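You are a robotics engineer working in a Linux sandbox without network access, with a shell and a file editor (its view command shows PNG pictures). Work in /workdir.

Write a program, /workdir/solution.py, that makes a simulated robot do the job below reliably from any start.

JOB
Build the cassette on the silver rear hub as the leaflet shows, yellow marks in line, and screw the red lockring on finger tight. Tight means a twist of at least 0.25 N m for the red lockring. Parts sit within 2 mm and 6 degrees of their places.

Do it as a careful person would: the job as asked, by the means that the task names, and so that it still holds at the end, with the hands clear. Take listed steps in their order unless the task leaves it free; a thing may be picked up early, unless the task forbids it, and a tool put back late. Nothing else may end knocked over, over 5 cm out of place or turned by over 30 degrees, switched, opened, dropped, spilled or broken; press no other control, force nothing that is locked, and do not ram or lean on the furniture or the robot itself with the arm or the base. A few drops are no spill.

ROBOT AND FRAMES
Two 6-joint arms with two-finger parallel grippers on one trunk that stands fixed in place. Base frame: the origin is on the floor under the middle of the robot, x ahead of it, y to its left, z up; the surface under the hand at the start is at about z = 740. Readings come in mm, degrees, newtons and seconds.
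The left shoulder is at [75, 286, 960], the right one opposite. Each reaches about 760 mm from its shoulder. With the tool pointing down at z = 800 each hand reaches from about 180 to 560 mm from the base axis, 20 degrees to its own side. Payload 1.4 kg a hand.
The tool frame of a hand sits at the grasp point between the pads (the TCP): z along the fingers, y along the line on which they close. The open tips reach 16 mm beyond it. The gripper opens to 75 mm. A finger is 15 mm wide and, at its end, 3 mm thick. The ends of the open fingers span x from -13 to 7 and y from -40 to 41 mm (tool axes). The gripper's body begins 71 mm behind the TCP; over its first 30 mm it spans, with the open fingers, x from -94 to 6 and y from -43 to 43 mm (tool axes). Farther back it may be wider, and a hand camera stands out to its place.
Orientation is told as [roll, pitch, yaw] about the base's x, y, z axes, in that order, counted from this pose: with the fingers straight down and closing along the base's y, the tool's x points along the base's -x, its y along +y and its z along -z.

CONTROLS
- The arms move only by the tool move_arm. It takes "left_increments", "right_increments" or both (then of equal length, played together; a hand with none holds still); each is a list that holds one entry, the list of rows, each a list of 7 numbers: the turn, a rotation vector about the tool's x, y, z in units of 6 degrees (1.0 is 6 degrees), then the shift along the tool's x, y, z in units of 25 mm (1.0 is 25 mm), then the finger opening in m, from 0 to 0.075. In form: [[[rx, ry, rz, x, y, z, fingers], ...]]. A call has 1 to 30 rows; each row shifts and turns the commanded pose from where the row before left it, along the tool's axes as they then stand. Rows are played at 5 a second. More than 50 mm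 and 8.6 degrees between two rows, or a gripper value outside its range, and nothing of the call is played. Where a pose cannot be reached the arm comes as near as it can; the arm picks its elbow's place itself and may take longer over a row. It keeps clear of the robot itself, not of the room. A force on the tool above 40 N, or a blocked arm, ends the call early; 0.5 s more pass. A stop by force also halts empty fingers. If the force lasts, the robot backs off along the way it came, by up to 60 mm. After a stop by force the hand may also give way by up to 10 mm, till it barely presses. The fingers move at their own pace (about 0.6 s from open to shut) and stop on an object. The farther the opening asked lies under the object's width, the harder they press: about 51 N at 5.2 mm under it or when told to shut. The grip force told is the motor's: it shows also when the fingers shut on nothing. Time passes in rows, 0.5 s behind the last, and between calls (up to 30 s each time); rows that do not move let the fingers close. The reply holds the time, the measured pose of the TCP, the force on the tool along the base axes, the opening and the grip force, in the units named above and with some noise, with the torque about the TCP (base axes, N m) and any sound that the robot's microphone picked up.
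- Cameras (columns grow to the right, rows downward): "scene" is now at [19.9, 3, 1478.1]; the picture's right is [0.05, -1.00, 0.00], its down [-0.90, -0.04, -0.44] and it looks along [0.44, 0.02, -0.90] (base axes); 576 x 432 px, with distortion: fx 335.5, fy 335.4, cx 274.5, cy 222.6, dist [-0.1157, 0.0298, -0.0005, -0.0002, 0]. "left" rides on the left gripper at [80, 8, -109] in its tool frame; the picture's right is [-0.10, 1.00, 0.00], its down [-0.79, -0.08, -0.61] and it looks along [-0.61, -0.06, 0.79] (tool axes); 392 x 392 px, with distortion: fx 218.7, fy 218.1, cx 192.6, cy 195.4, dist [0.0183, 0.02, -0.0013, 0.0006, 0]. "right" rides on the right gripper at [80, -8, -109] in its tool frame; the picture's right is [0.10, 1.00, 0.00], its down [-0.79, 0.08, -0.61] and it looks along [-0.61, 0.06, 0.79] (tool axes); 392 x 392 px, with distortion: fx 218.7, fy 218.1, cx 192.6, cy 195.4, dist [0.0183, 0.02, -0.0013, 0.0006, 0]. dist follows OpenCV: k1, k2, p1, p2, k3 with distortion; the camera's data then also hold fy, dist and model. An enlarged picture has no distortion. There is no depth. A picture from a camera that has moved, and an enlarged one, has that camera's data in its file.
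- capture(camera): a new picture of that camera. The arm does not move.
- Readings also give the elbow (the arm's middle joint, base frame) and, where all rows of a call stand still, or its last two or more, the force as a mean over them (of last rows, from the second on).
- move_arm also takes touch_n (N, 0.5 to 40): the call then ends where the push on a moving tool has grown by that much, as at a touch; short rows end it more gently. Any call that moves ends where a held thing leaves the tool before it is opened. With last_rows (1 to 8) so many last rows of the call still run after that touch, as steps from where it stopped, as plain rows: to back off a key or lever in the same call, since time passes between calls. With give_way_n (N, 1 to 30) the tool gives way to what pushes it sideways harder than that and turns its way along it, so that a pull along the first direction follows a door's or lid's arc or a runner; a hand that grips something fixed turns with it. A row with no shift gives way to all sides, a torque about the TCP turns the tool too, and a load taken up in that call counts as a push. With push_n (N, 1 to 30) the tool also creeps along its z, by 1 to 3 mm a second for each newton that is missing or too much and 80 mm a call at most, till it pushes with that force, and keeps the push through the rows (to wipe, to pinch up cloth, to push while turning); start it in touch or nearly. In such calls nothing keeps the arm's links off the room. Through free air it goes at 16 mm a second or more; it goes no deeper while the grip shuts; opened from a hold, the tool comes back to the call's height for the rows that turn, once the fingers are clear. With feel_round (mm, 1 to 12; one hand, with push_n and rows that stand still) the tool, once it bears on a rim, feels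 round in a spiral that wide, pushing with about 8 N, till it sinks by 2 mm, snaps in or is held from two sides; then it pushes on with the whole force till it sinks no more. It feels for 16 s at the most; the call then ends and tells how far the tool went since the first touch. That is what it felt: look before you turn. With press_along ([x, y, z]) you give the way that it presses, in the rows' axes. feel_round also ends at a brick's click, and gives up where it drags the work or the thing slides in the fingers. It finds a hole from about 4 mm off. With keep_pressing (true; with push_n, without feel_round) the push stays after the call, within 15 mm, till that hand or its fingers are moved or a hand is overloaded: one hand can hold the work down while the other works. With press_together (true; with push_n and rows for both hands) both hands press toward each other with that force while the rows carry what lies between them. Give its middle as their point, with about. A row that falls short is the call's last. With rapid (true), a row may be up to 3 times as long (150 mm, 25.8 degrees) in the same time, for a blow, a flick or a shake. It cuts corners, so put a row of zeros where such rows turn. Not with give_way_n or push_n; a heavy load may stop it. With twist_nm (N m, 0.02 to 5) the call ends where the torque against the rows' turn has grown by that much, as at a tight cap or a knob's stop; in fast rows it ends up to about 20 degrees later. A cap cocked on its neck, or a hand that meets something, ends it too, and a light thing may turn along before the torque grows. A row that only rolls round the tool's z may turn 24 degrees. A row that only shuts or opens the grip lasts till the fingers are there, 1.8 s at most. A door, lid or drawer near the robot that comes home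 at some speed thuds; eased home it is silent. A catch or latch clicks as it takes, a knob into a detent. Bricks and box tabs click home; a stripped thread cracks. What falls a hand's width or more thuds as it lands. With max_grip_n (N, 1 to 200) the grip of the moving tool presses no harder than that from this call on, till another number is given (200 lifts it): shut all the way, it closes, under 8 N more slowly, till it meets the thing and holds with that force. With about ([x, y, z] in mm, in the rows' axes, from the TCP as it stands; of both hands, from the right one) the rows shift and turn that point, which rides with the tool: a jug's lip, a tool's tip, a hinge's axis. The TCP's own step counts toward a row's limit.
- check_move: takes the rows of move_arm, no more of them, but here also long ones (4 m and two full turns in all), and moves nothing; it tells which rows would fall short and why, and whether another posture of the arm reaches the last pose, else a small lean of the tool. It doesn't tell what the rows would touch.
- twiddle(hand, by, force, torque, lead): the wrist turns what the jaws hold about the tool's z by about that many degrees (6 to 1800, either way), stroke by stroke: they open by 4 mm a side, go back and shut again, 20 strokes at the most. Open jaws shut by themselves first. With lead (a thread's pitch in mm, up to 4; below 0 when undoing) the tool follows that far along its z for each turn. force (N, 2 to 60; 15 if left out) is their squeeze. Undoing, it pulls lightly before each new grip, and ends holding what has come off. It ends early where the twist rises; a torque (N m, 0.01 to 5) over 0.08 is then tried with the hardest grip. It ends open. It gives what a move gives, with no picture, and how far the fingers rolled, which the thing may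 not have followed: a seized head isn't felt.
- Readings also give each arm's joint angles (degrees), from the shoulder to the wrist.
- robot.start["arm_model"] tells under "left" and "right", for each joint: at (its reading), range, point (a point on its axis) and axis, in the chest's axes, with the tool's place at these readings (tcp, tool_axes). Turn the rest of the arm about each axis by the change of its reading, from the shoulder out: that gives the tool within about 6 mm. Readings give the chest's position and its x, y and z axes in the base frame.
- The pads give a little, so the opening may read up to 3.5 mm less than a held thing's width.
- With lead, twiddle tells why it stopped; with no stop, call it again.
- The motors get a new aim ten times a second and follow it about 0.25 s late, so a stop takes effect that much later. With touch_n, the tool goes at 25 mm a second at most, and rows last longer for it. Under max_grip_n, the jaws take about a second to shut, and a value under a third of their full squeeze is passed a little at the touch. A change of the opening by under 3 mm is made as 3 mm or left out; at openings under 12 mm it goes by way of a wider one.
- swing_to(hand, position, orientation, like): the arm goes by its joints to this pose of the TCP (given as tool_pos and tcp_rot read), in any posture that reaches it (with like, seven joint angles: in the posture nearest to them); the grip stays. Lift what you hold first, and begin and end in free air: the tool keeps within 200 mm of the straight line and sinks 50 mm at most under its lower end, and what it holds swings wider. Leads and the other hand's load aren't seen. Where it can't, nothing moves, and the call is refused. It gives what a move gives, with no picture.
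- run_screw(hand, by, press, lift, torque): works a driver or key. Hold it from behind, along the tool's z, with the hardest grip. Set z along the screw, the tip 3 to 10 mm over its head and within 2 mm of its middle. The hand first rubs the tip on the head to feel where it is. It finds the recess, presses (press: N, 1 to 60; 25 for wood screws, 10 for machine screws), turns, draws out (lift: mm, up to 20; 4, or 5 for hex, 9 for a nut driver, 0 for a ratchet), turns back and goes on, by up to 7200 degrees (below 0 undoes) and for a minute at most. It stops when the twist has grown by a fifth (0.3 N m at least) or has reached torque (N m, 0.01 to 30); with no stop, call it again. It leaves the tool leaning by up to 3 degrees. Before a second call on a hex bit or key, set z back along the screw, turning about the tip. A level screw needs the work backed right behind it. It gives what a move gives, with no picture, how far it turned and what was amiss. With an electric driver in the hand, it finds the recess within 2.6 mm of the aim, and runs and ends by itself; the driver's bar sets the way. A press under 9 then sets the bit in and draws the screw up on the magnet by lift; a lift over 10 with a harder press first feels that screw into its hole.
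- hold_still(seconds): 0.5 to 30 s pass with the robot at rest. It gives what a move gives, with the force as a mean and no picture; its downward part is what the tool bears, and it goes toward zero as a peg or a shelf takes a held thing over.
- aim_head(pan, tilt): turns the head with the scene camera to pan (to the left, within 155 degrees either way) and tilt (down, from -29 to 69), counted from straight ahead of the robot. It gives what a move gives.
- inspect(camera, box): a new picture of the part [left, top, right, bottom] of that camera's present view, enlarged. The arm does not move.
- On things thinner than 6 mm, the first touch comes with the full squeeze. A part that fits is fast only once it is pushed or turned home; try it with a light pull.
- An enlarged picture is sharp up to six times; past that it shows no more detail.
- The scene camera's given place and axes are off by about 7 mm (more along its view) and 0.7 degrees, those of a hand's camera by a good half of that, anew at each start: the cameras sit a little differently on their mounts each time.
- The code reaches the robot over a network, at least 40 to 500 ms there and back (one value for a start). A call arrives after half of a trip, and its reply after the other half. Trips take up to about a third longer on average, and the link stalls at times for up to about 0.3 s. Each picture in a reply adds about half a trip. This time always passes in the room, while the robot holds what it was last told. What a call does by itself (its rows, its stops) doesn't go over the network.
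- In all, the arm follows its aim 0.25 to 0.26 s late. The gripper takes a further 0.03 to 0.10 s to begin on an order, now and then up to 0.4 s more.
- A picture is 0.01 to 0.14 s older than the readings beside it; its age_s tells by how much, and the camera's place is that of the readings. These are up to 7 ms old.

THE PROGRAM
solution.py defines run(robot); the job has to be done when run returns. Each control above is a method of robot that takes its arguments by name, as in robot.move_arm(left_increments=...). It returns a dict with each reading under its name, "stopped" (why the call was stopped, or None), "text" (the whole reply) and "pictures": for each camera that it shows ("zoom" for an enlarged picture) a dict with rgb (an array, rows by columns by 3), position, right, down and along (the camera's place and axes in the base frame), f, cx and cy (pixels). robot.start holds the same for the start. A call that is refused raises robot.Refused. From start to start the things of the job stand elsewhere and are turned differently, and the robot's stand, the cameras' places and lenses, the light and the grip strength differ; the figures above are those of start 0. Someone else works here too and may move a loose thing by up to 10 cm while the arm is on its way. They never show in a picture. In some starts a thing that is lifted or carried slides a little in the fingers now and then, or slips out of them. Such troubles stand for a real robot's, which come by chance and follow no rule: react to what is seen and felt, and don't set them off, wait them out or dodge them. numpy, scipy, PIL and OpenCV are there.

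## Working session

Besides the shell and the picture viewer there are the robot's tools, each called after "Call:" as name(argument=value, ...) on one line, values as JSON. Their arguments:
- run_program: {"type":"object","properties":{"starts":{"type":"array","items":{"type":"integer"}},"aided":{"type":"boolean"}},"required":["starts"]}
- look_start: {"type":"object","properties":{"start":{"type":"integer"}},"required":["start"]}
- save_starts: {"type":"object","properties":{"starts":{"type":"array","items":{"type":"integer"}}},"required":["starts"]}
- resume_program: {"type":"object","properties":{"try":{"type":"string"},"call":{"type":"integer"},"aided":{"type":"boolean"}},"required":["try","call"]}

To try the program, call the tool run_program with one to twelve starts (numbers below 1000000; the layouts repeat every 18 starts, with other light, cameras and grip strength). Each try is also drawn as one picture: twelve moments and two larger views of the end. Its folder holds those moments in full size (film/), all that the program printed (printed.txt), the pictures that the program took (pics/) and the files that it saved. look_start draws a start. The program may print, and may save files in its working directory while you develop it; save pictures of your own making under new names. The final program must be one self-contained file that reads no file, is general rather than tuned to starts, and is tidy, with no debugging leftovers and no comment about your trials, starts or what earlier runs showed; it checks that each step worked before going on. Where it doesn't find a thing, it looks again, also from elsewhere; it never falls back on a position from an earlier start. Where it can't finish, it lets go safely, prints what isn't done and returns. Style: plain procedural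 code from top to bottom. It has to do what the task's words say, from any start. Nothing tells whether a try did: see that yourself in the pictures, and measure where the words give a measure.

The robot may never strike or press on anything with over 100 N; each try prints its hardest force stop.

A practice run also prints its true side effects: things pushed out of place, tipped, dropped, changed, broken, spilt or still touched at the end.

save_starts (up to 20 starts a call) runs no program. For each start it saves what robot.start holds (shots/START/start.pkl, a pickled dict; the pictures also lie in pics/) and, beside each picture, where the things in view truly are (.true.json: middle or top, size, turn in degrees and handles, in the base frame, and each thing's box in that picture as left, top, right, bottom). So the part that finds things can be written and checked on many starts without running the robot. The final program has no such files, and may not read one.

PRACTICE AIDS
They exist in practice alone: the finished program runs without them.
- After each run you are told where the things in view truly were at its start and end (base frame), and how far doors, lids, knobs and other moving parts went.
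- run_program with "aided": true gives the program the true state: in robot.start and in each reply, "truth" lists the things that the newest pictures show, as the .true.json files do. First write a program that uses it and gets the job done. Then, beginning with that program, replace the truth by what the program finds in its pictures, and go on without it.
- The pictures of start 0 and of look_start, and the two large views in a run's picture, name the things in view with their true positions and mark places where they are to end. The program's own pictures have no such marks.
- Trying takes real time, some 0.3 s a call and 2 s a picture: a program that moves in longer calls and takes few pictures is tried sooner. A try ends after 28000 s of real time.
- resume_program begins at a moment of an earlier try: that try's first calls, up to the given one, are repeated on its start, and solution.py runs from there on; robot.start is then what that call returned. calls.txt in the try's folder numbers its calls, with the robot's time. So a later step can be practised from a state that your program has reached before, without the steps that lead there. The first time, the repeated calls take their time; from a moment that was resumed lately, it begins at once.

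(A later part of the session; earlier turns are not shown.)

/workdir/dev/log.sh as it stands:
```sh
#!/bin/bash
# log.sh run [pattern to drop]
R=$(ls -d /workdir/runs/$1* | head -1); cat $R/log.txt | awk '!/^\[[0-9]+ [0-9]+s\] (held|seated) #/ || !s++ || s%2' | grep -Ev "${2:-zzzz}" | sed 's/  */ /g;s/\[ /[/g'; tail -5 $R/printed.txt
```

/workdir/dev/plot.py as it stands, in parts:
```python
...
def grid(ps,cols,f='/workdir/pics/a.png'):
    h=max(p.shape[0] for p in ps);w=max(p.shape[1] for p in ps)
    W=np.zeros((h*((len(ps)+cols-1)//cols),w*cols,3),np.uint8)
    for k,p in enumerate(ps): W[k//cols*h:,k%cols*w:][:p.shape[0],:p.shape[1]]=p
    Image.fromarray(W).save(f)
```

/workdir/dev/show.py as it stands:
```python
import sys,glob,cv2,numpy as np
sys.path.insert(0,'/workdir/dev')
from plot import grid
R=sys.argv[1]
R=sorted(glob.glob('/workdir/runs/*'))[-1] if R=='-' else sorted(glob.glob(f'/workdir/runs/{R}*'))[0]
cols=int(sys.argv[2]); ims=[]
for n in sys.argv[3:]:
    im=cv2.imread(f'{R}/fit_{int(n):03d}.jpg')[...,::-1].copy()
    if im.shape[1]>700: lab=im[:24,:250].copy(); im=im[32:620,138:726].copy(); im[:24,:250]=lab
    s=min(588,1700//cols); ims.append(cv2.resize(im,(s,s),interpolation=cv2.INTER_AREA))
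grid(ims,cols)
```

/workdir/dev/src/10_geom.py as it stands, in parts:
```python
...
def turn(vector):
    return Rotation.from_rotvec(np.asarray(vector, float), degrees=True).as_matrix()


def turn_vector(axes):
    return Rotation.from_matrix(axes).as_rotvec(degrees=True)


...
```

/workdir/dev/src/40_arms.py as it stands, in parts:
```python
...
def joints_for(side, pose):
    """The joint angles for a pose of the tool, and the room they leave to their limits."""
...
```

Call:
resume_program(try="015_start1", call=115)

```text
start 1: the program crashed; ended at 298 s after 71 calls; force stops 0; side effects: none; picture: runs/016_start1/film.png
truly, at the start (base frame, mm): twenty-eight-tooth sprocket middle [500.0, 320.0, 770.0], turned -78.0 degrees; black spacer ring middle [325.0, -130.0, 772.0], turned -90.0 degrees; twenty-four-tooth sprocket middle [505.0, 165.0, 770.0], turned -105.0 degrees; black spacer ring middle [325.0, -205.0, 772.0], turned -90.0 degrees; twenty-one-tooth sprocket middle [340.0, 330.0, 770.0], turned -70.0 degrees; black spacer ring middle [325.0, -280.0, 772.0], turned -90.0 degrees; nineteen-tooth sprocket middle [355.0, 205.0, 770.0], turned -98.0 degrees; black spacer ring middle [410.0, -130.0, 772.0], turned -90.0 degrees; seventeen-tooth sprocket middle [515.0, -145.0, 770.0], turned -76.0 degrees; black spacer ring middle [410.0, -205.0, 772.0], turned -90.0 degrees; fifteen-tooth sprocket middle [340.0, 95.0, 770.0], turned -108.0 degrees; black spacer ring middle [410.0, -280.0, 772.0], turned -90.0 degrees; thirteen-tooth sprocket middle [520.0, -340.0, 770.0], turned -81.0 degrees; eleven-tooth sprocket middle [520.0, -248.0, 771.0], turned -102.0 degrees; red lockring middle [375.0, -355.0, 766.0], turned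 -90.0 degrees; cassette job board middle [425.0, -5.0, 756.0], turned -90.0 degrees
truly, at the end (base frame, mm): twenty-eight-tooth sprocket middle [485.0, -5.0, 848.0], turned -90.0 degrees; black spacer ring middle [488.0, 2.0, 875.0], turned -78.0 degrees; twenty-four-tooth sprocket middle [485.0, -5.0, 853.0], turned -90.0 degrees; black spacer ring middle [325.0, -205.0, 772.0], turned -90.0 degrees; twenty-one-tooth sprocket middle [340.0, 330.0, 770.0], turned -70.0 degrees; black spacer ring middle [325.0, -280.0, 772.0], turned -90.0 degrees; nineteen-tooth sprocket middle [355.0, 205.0, 770.0], turned -98.0 degrees; seventeen-tooth sprocket middle [515.0, -145.0, 770.0], turned -76.0 degrees; black spacer ring middle [410.0, -205.0, 772.0], turned -90.0 degrees; fifteen-tooth sprocket middle [340.0, 95.0, 770.0], turned -108.0 degrees; black spacer ring middle [410.0, -280.0, 772.0], turned -90.0 degrees; thirteen-tooth sprocket middle [520.0, -340.0, 770.0], turned -81.0 degrees; eleven-tooth sprocket middle [520.0, -248.0, 771.0], turned -102.0 degrees; silver rear hub middle [485.0, -5.0, 819.0], turned -90.0 degrees; cassette job board middle [425.0, -5.0, 756.0], turned -90.0 degrees; cassette leaflet middle [735.0, 24.0, 873.0], turned -89.0 degrees
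Traceback (most recent call last):
  File "solution.py", line 1322, in run
    for kind in LEAFLET_ORDER[len(bench.stack):-1]: do(bench,kind)
                                                    ~~^^^^^^^^^^^^
  File "solution.py", line 1319, in do
    finish(bench,hand)
    ~~~~~~^^^^^^^^^^^^
  File "solution.py", line 1310, in finish
    if share<.4 or abs(pose[0][2]-stack_top(bench)-height_of(kind))>1.5: raise Trouble('not seated')
                                                                         ^^^^^^^^^^^^^^^^^^^^^^^^^^^
<run_path>.Trouble: not seated
```

```bash
cd /workdir; dev/log.sh 016 'hub scene|CHECKPOINT (picked|hover)|mark 0.00 [1-9]' | head -230
```

```text
[115 0s] PART 24 left -2.90 62.00 [15.29 5.59 66.37]
[118 166s] hub hand #2 0.67 [-5.81 3.77 0.11] [0.76 1.45 0.66]
[119 166s] hub hand #3 0.63 [-0.16 0.26 -0.3 ] [0.13 -0.04 0.04]
[122 180s] mark 15.00 3.63
[122 180s] sight #4 0.88 [0.26 -1.81 -1.13] [2.45 4.65 11.96]
[124 182s] sight #5 0.96 [3.04 0.81 1.15] [0.03 -0.08 -0.05]
[126 186s] sight #6 0.88 [-0.42 3.69 -0.9 ] [-0.07 -0.06 0.22]
[126 186s] close_in [-1.24 2.94 -6.21] [0.43 0.74 0.17]
[128 190s] sight #7 0.86 [-1.62 -0.25 -0.06] [0.03 -0.02 -0.01]
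[128 190s] close_in [-0.97 -0.27 -1.26] [0.05 0.41 -0.02]
[130 193s] sight #8 0.90 [1.64 4.97 -1.94] [-0.07 0.04 0.04]
[130 193s] close_in [2.31 6.12 -2.24] [-0.11 0.4 -0. ]
[132 197s] sight #9 0.86 [-1.63 -0.05 -0.09] [0.05 -0.01 -0.05]
[132 197s] close_in [-0.69 0.45 -0.01] [-0.26 -0.14 -0.08]
[135 203s] picked 1.20 [-0.7 -0.9 -2.5]
[138 206s] mark 15.00 7.24
[138 206s] held #10 0.90 [7.93 2.32 -2.64] [1.39 5.24 12.67]
[138 206s] on hub [-10.57 -3.45 26.24] [-1.05 -5.61 11.78]
[141 212s] held #12 0.84 [-0.86 -0.58 2.74] [0.11 -0.01 0.04]
[141 212s] on hub [1.48 0.29 11.96] [-0.23 -0.31 -0.13]
[144 216s] held #14 0.89 [-0.24 -0.07 -0.01] [-0.04 0.14 0.03]
[144 216s] on hub [0.11 -0.44 3.4 ] [-0.14 -0.23 0.1 ]
[145 222s] lower -8 [-0.04 0.06 -6.68] [0.04 -0.09 -0.01] [-0.1 1.2 0. ]
[146 225s] lower -22.80 [0.18 0.21 -21.93] [-0.16 -0.14 -0. ] [-0.6 0.5 0.5]
[148 225s] held #16 0.79 [0.07 0.4 0.1 ] [-0.01 -0.03 -0.03]
[148 225s] on hub [0.11 -0.19 -21.82] [-0.15 -0.1 -0.03]
[152 229s] seated #18 0.74 [-0.29 -0.02 0.26] [0.21 0.09 -0.06]
[152 229s] CHECKPOINT done3 152
[152 229s] PART spacer right 30.09 25.00 [17.04 60.57 13.28]
[157 244s] hub hand #21 0.68 [7.57 0.73 1.96] [-1.18 0.56 0.24]
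[158 244s] hub hand #22 0.62 [0.09 0.7 0.33] [-0.07 0.28 0.05]
[160 252s] sight #23 0.80 [-3.43 -2.46 8.52] [-0.1 0.5 0. ]
[162 253s] sight #24 0.84 [-0.31 -0.05 0.59] [-0.14 0.15 0. ]
[164 257s] sight #25 0.71 [0.16 -0.55 -0.2 ] [0.02 0.04 0. ]
[164 257s] close_in [0.19 -0.61 -1.44] [-0.17 0.25 -0.07]
[166 261s] sight #26 0.62 [-0.29 0.48 -0.06] [0.09 0.05 0. ]
[166 261s] close_in [0.19 1.32 -0.36] [0.19 0.27 -0.05]
[168 265s] picked 41.50 [-0.4 -0.5 -1.5]
[171 270s] held #27 0.54 [1. -2.06 1.64] [-1.82 0.6 0.02]
[171 270s] on hub [-2.96 4.53 35.76] [1.68 -0.47 0.26]
[174 274s] held #29 0.51 [-2.73 -3.67 0.85] [0.78 1.07 -0. ]
[174 274s] on hub [2.54 3.93 14.12] [-0.75 -1.26 -0.29]
[177 278s] held #31 0.46 [-0.55 1.05 -0.05] [0.01 0.72 0. ]
[177 278s] on hub [0.42 -0.14 3.92] [-0. -0.81 -0. ]
[178 283s] lower -8 [-1.26 -1.09 -3.07] [-0.26 0.45 0.12] [0.3 0.7 2.3]
[179 288s] lower -8 [-3.03 -2.31 -2.73] [-0.41 0.7 -0.09] [-0.7 -0.9 -0.3]
[180 294s] lower -8 [-3.15 -2.67 -2.83] [-0.38 0.69 -0.49] [-0.5 -0.3 1.7]
[182 294s] held #33 0.46 [0.35 0.14 0.6 ] [0.1 2.71 0.02]
[182 294s] on hub [-3.46 -2.79 -2.23] [-0.49 -2.02 -0.49]
[186 298s] seated #35 0.33 [0.03 0.35 4.11] [-1.32 1.97 0.02]
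    ~~~~~~^^^^^^^^^^^^
  File "solution.py", line 1310, in finish
    if share<.4 or abs(pose[0][2]-stack_top(bench)-height_of(kind))>1.5: raise Trouble('not seated')
                                                                         ^^^^^^^^^^^^^^^^^^^^^^^^^^^
<run_path>.Trouble: not seated
```

```bash
cd /workdir; python3 dev/show.py 016 4 25 26 27 28 29 30 31 32 33 34 35 36
```

```text
(no output)
```

View /workdir/pics/a.png

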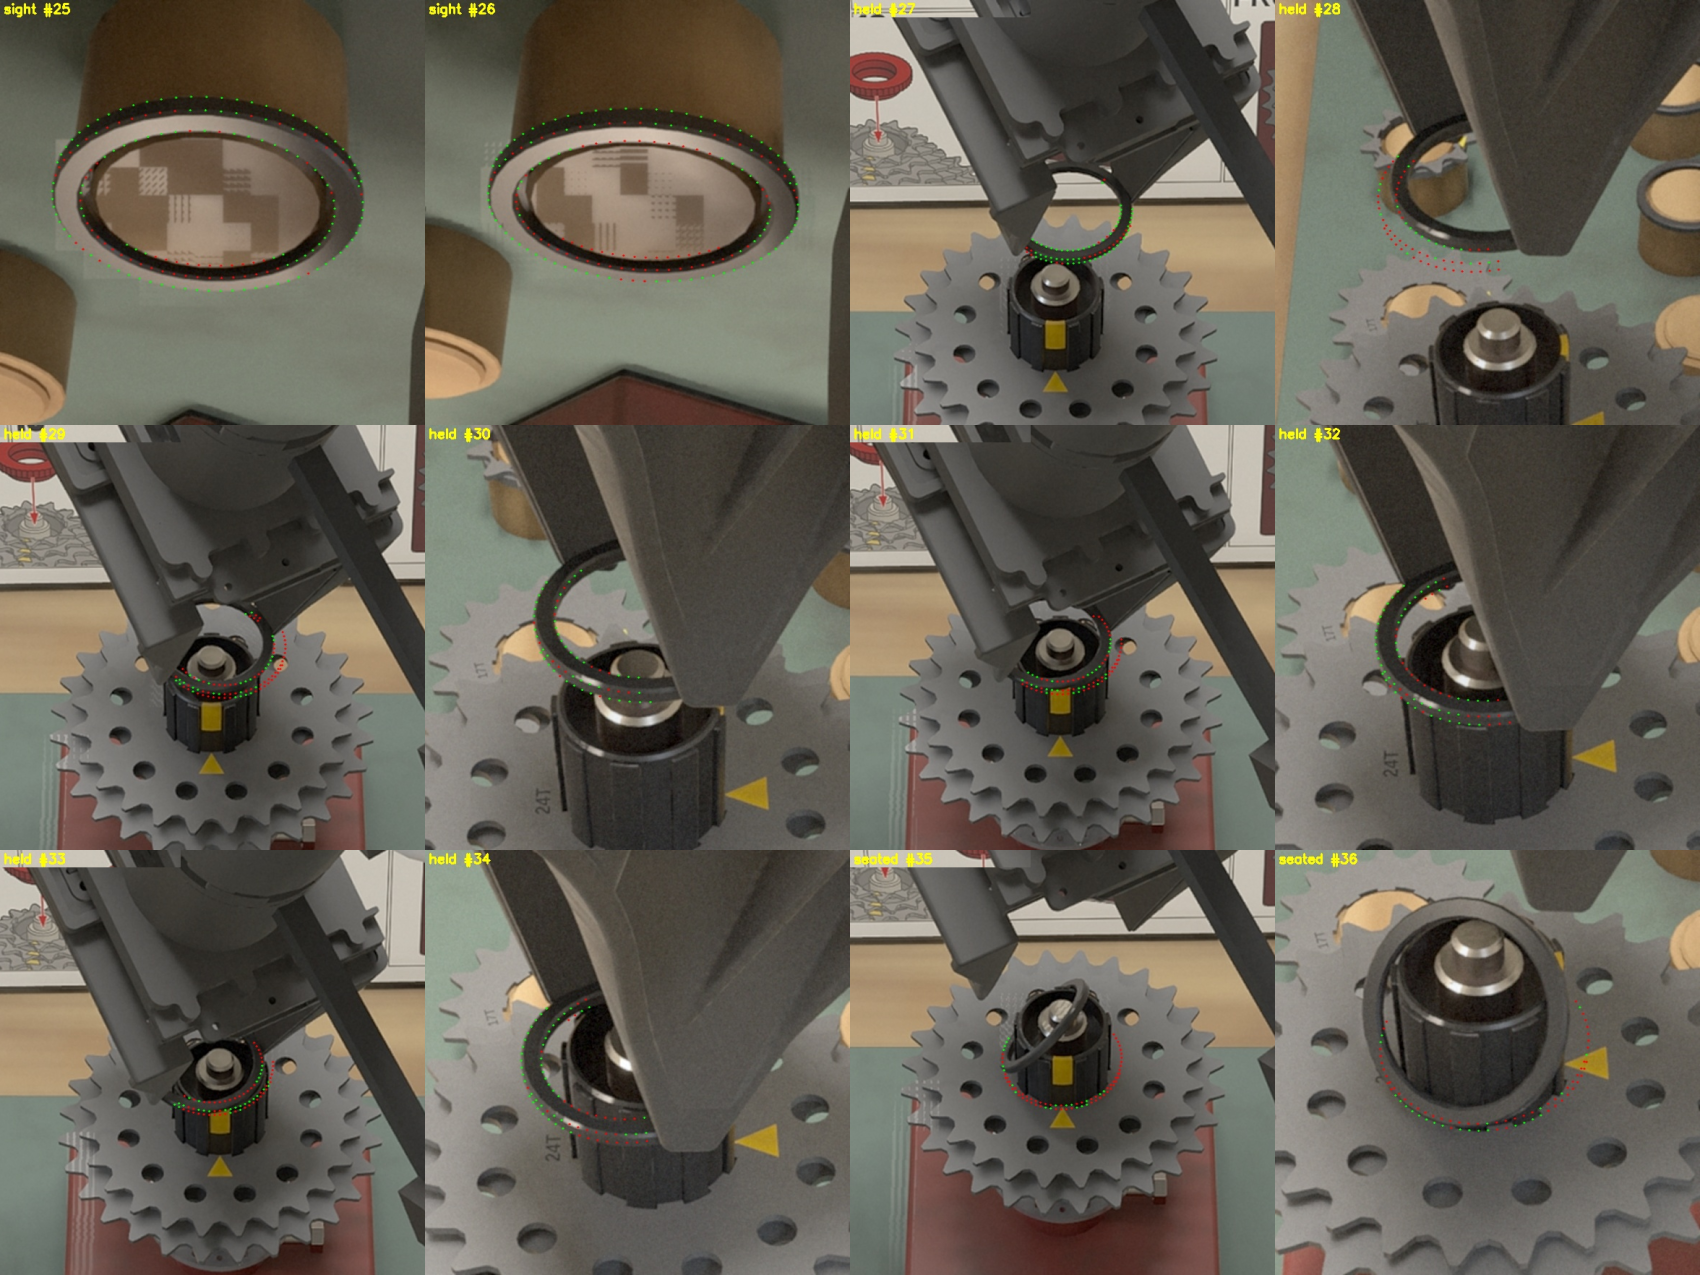

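```bash
cd /workdir; cat dev/dv.py; cat > dev/pairs.py <<'EOF'
exec(open('dev/dv.py').read())
import sys
for f in sys.argv[1:]:
  last=None
  for r in np.loadtxt(f):
    s=int(r[0]); read=(r[3:6],turn(r[6:9])); true=(r[9:12],turn(r[12:15]))
    q=joints_for(s,read)[0]
    if last is not None and last[0]==s and np.abs(q-last[1]).max()<8: continue
    last=(s,q)
    print(s,int(r[1]),int(r[2]),q.round(0),'dq',(joints_for(s,true)[0]-q).round(1),'sh',(true[0]-read[0]).round(1),'tw',turn_vector(true[1]@read[1].T).round(1),'tool',turn_vector(read[1].T@true[1]).round(1))
EOF
python3 dev/pairs.py runs/016_start1/pairs.txt | sed 's/  */ /g'
```

```text
import sys,glob,json,pickle,time
sys.path.insert(0,'/workdir/dev')
for f in sorted(glob.glob('/workdir/dev/src/*.py')): exec(compile(open(f).read(),f,'exec'))
from plot import panel,grid
from PIL import Image
np.set_printoptions(precision=2,suppress=True,linewidth=180)
def loadpic(f):
    p=json.load(open(f.replace('.png','.json')))
    p={k:(np.array(v) if isinstance(v,list) else v) for k,v in p.items()}
    p['rgb']=np.array(Image.open(f).convert('RGB')); return p
def loadview(f):
    p=loadpic(f); return make_view(p,camera_pose(p))
def overlay(view,items,sc=1.5,gam=.7,rad=6):
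    im=cv2.resize(((view['image']/255.)**gam*255).astype(np.uint8),None,fx=sc,fy=sc,interpolation=cv2.INTER_CUBIC)
    for outline,pose in items:
        P,u,n,w=projected_edges(view,outline,pose)
        if not len(P): continue
        o,s=nearest_edges(view,u,n,1.5)
        for a,b,c in zip(u,o,s):
            cv2.circle(im,tuple(int(round((v+.5)*sc*8-4)) for v in a),rad,(0,255,0) if abs(b)<.8 and c>.3 else (255,0,0),-1,cv2.LINE_AA,3)
    return im
def fit_shape(views,poses,make,th,free,slack,reaches=(3,2,1.5,1.5)):
    """alternate: linearised joint fit of shape and poses"""
    th=dict(th); poses=list(poses)
    for reach in reaches:
        rows=[];nv=len(views);nf=len(free)
        for j,(v,p) in enumerate(zip(views,poses)):
            eye=(v['pose'][0]-p[0])@p[1]; E=make(th)(eye)
            X=E[:,:3]@p[1].T+p[0]; u=project(v,X); t=project(v,X+.01*E[:,3:6]@p[1].T)-u; n=unit(t[:,::-1]*[1,-1]+1e-12)
            ok=in_picture(v,u,3)&(E[:,6]>0)
            o,s=nearest_edges(v,u,n,reach)
            pull=np.column_stack([((project(v,X+d)-u)*n).sum(1)*100 for d in np.eye(3)*.01])
            J=np.zeros((len(X),nf+6*nv)); J[:,nf+6*j:nf+6*j+6]=np.c_[pull,np.radians(np.cross(X-p[0],pull))]
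            for k,key in enumerate(free):
                t2=dict(th);t2[key]+=1e-6; E2=make(t2)(eye)
                J[:,k]=(((E2[:,:3]-E[:,:3])@p[1].T)*pull).sum(1)*1e6
            rows.append(np.c_[J,o,s*E[:,6]][ok])
        A=np.vstack(rows);J,o,w=A[:,:-2],A[:,-2],A[:,-1];x=np.zeros(J.shape[1])
        K=np.diag(np.r_[np.ones(nf)*.3,np.tile(1/np.array(slack,float)**2,nv)])
        for sp in np.geomspace(reach,.4,8):
            W=J.T*(w/(1+((o-J@x)/sp)**2)**1.5); x=np.linalg.solve(W@J+K,W@o)
        for k,key in enumerate(free): th[key]=float(th[key]+x[k])
        poses=[(p[0]+x[nf+6*j:][:3],turn(x[nf+6*j+3:][:3])@p[1]) for j,p in enumerate(poses)]
    print({k:round(v,2) for k,v in th.items()},'share',round(float((w*(abs(o-J@x)<.8)).sum()/w.sum()),2))
    return th,poses
-1 0 118 [ 7. 14. 83. 63. 54. -99.] dq [-0.3 -1. 2.4 -1.7 -2.2 3.5] sh [-6. 3.4 -3.3] tw [ 2.8 2.2 -2.1] tool [ 0.6 -2.1 3.5]
1 0 122 [ 39. 35. 146. -57. 121. -69.] dq [ -7.7 11.2 11.1 -32.7 -16.2 -12.1] sh [-11. 25. -10.] tw [ -1.6 -5.7 -11.8] tool [ -5.5 -11.1 4.6]
1 0 124 [ 43. 36. 131. -31. 132. -56.] dq [ -3.8 4.5 16.6 -35.4 -10.5 -14.7] sh [-14. 24.2 -11. ] tw [ -1.6 -5.6 -11.8] tool [ -5.5 -11.2 4.2]
1 0 130 [ 40. 45. 124. -34. 130. -59.] dq [ -2.9 3.6 14.8 -31.6 -10.2 -13.6] sh [-13.7 16. -8.1] tw [ -1.5 -5.6 -12. ] tool [ -5.7 -11.2 4.5]
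1 1 138 [ 60. 57. 77. -5. 171. -54.] dq [-0.9 -0.1 3. -5. 0. -1.8] sh [ 2.7 10.1 -7.9] tw [-0.1 -0.3 0.7] tool [-0.2 0.7 -0.3]
1 1 141 [ 61. 57. 100. -63. 163. -87.] dq [-0.8 0.7 1.3 -3.1 -0. -1. ] sh [ 1.9 9.5 -5.2] tw [-0. -0.4 0.7] tool [-0.3 0.7 -0.1]
1 0 157 [-2. 42. 84. 58. 23. 90.] dq [-1. -1.5 2.8 -1.2 1.1 -1. ] sh [-6. 7.5 -3.9] tw [ 1.1 -0.8 0.5] tool [ 0.9 -1.1 0.6]
-1 0 160 [ 34. 9. 134. 12. 94. 0.] dq [-0.4 1.9 0.9 -2.8 -2.2 3. ] sh [ -2.9 5.8 -11.1] tw [ 2.8 1.7 -2.1] tool [-2. 0.1 3.3]
-1 0 166 [ 35. 15. 139. 1. 94. 1.] dq [-0.4 2.4 0.6 -3.2 -2.1 2.9] sh [ -2.6 5.9 -11.4] tw [ 2.8 1.5 -2.1] tool [-1.9 -0.1 3.3]
-1 1 171 [36. 44. 55. 56. 94. 2.] dq [-0.1 1.8 -1.3 0.7 -0.9 2.7] sh [-1.5 4.2 -9.6] tw [ 1. 2. -2.2] tool [-0.9 1.3 2.7]
-1 1 174 [36. 42. 64. 49. 93. 3.] dq [-0.7 1.1 -0.2 0.8 -2.3 2.7] sh [-4. 0.4 -8.8] tw [ 1.7 3.1 -2.2] tool [-1.9 1.8 3.3]
```

```bash
cd /workdir; ls runs/015_start1/film runs/013_start1/film | head -40; python3 dev/show.py 016 3 4 5 9; cat runs/015_start1/calls.txt | sed -n 76,125p | cut -c1-100
```

```text
runs/013_start1/film:
00_0s.png
01_5s.png
02_10s.png
03_10s.png
04_16s.png
05_27s.png
06_38s.png
07_45s.png
08_55s.png
09_65s.png
10_72s.png
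11_72s.png

runs/015_start1/film:
00_72s.png
01_86s.png
02_98s.png
03_110s.png
04_126s.png
05_142s.png
06_160s.png
07_186s.png
08_212s.png
09_223s.png
10_254s.png
11_268s.png
76 94.5 s inspect
77 94.7 s inspect
78 98.4 s move_arm
79 99.8 s move_arm
80 102.2 s move_arm
81 102.3 s inspect
82 102.4 s inspect
83 109.5 s move_arm
84 110.7 s move_arm
85 110.8 s inspect
86 111.1 s inspect
87 112.2 s inspect
88 118.9 s move_arm
89 120.4 s move_arm
90 120.5 s inspect
91 121.9 s move_arm
92 122.0 s inspect
93 125.8 s move_arm
94 126.0 s inspect
95 129.4 s move_arm
96 129.5 s inspect
97 131.5 s move_arm
98 133.5 s move_arm
99 137.5 s move_arm
100 137.6 s inspect
101 137.8 s inspect
102 142.0 s move_arm
103 142.1 s inspect
104 142.2 s inspect
105 145.9 s move_arm
106 146.0 s inspect
107 146.1 s inspect
108 150.9 s move_arm
109 155.8 s move_arm
110 155.8 s inspect
111 156.0 s inspect
112 157.6 s move_arm
113 159.8 s move_arm
114 159.9 s inspect
115 160.1 s inspect
116 166.6 s move_arm
117 166.7 s inspect
118 166.9 s inspect
119 167.7 s inspect
120 174.5 s move_arm
121 180.1 s move_arm
122 180.2 s inspect
123 182.0 s move_arm
124 182.1 s inspect
125 186.1 s move_arm
```

View /workdir/pics/a.png

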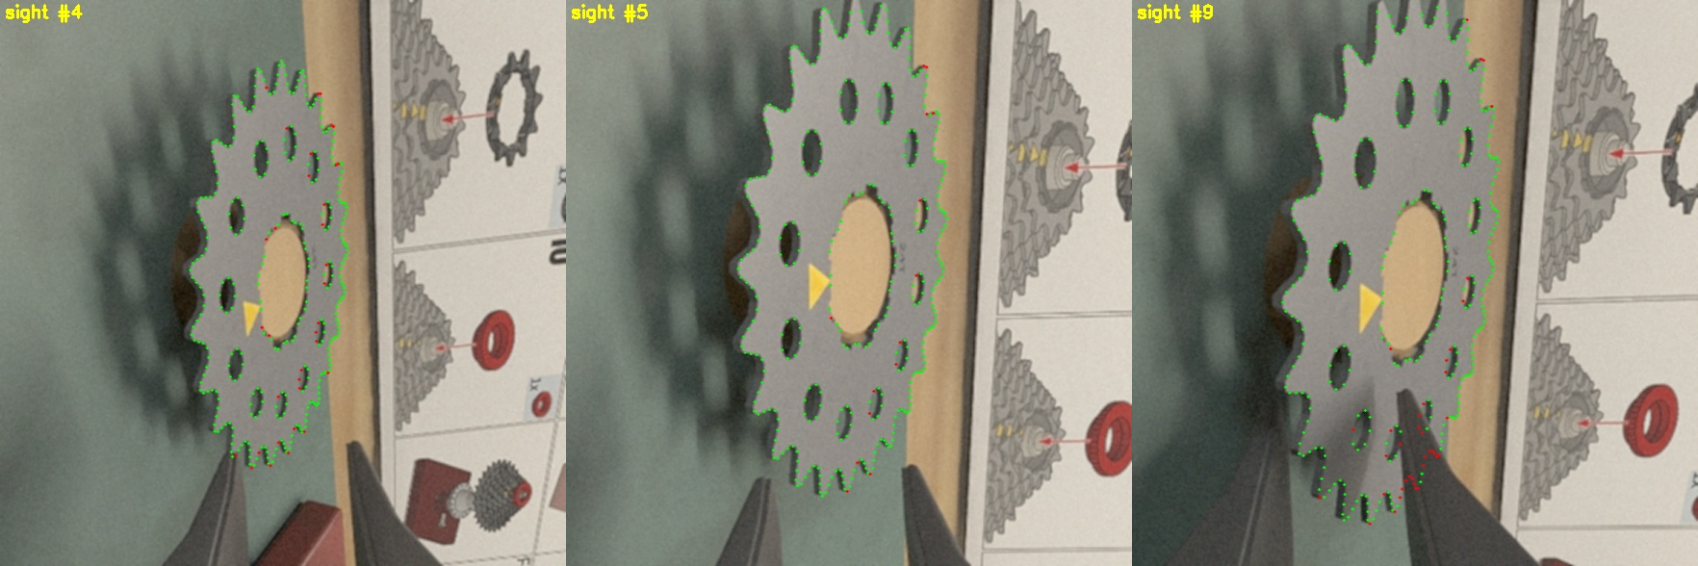

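```bash
cd /workdir; python3 - <<'EOF'
exec(open('dev/dv.py').read())
ims=[]
for f in sorted(glob.glob('runs/015_start1/film/*.png'))[1:8]+sorted(glob.glob('runs/016_start1/film/*.png'))[:5]:
    im=np.array(Image.open(f).convert('RGB')); h,w=im.shape[:2]
    c=im[int(h*.3):int(h*.65),int(w*.2):int(w*.55)]; c=cv2.resize(c,(420,315),interpolation=cv2.INTER_CUBIC); cv2.putText(c,f[5:8]+f.split('/')[-1],(4,16),0,.5,(255,255,0),1); ims.append(c)
grid(ims,4)
EOF
```

```text
(no output)
```

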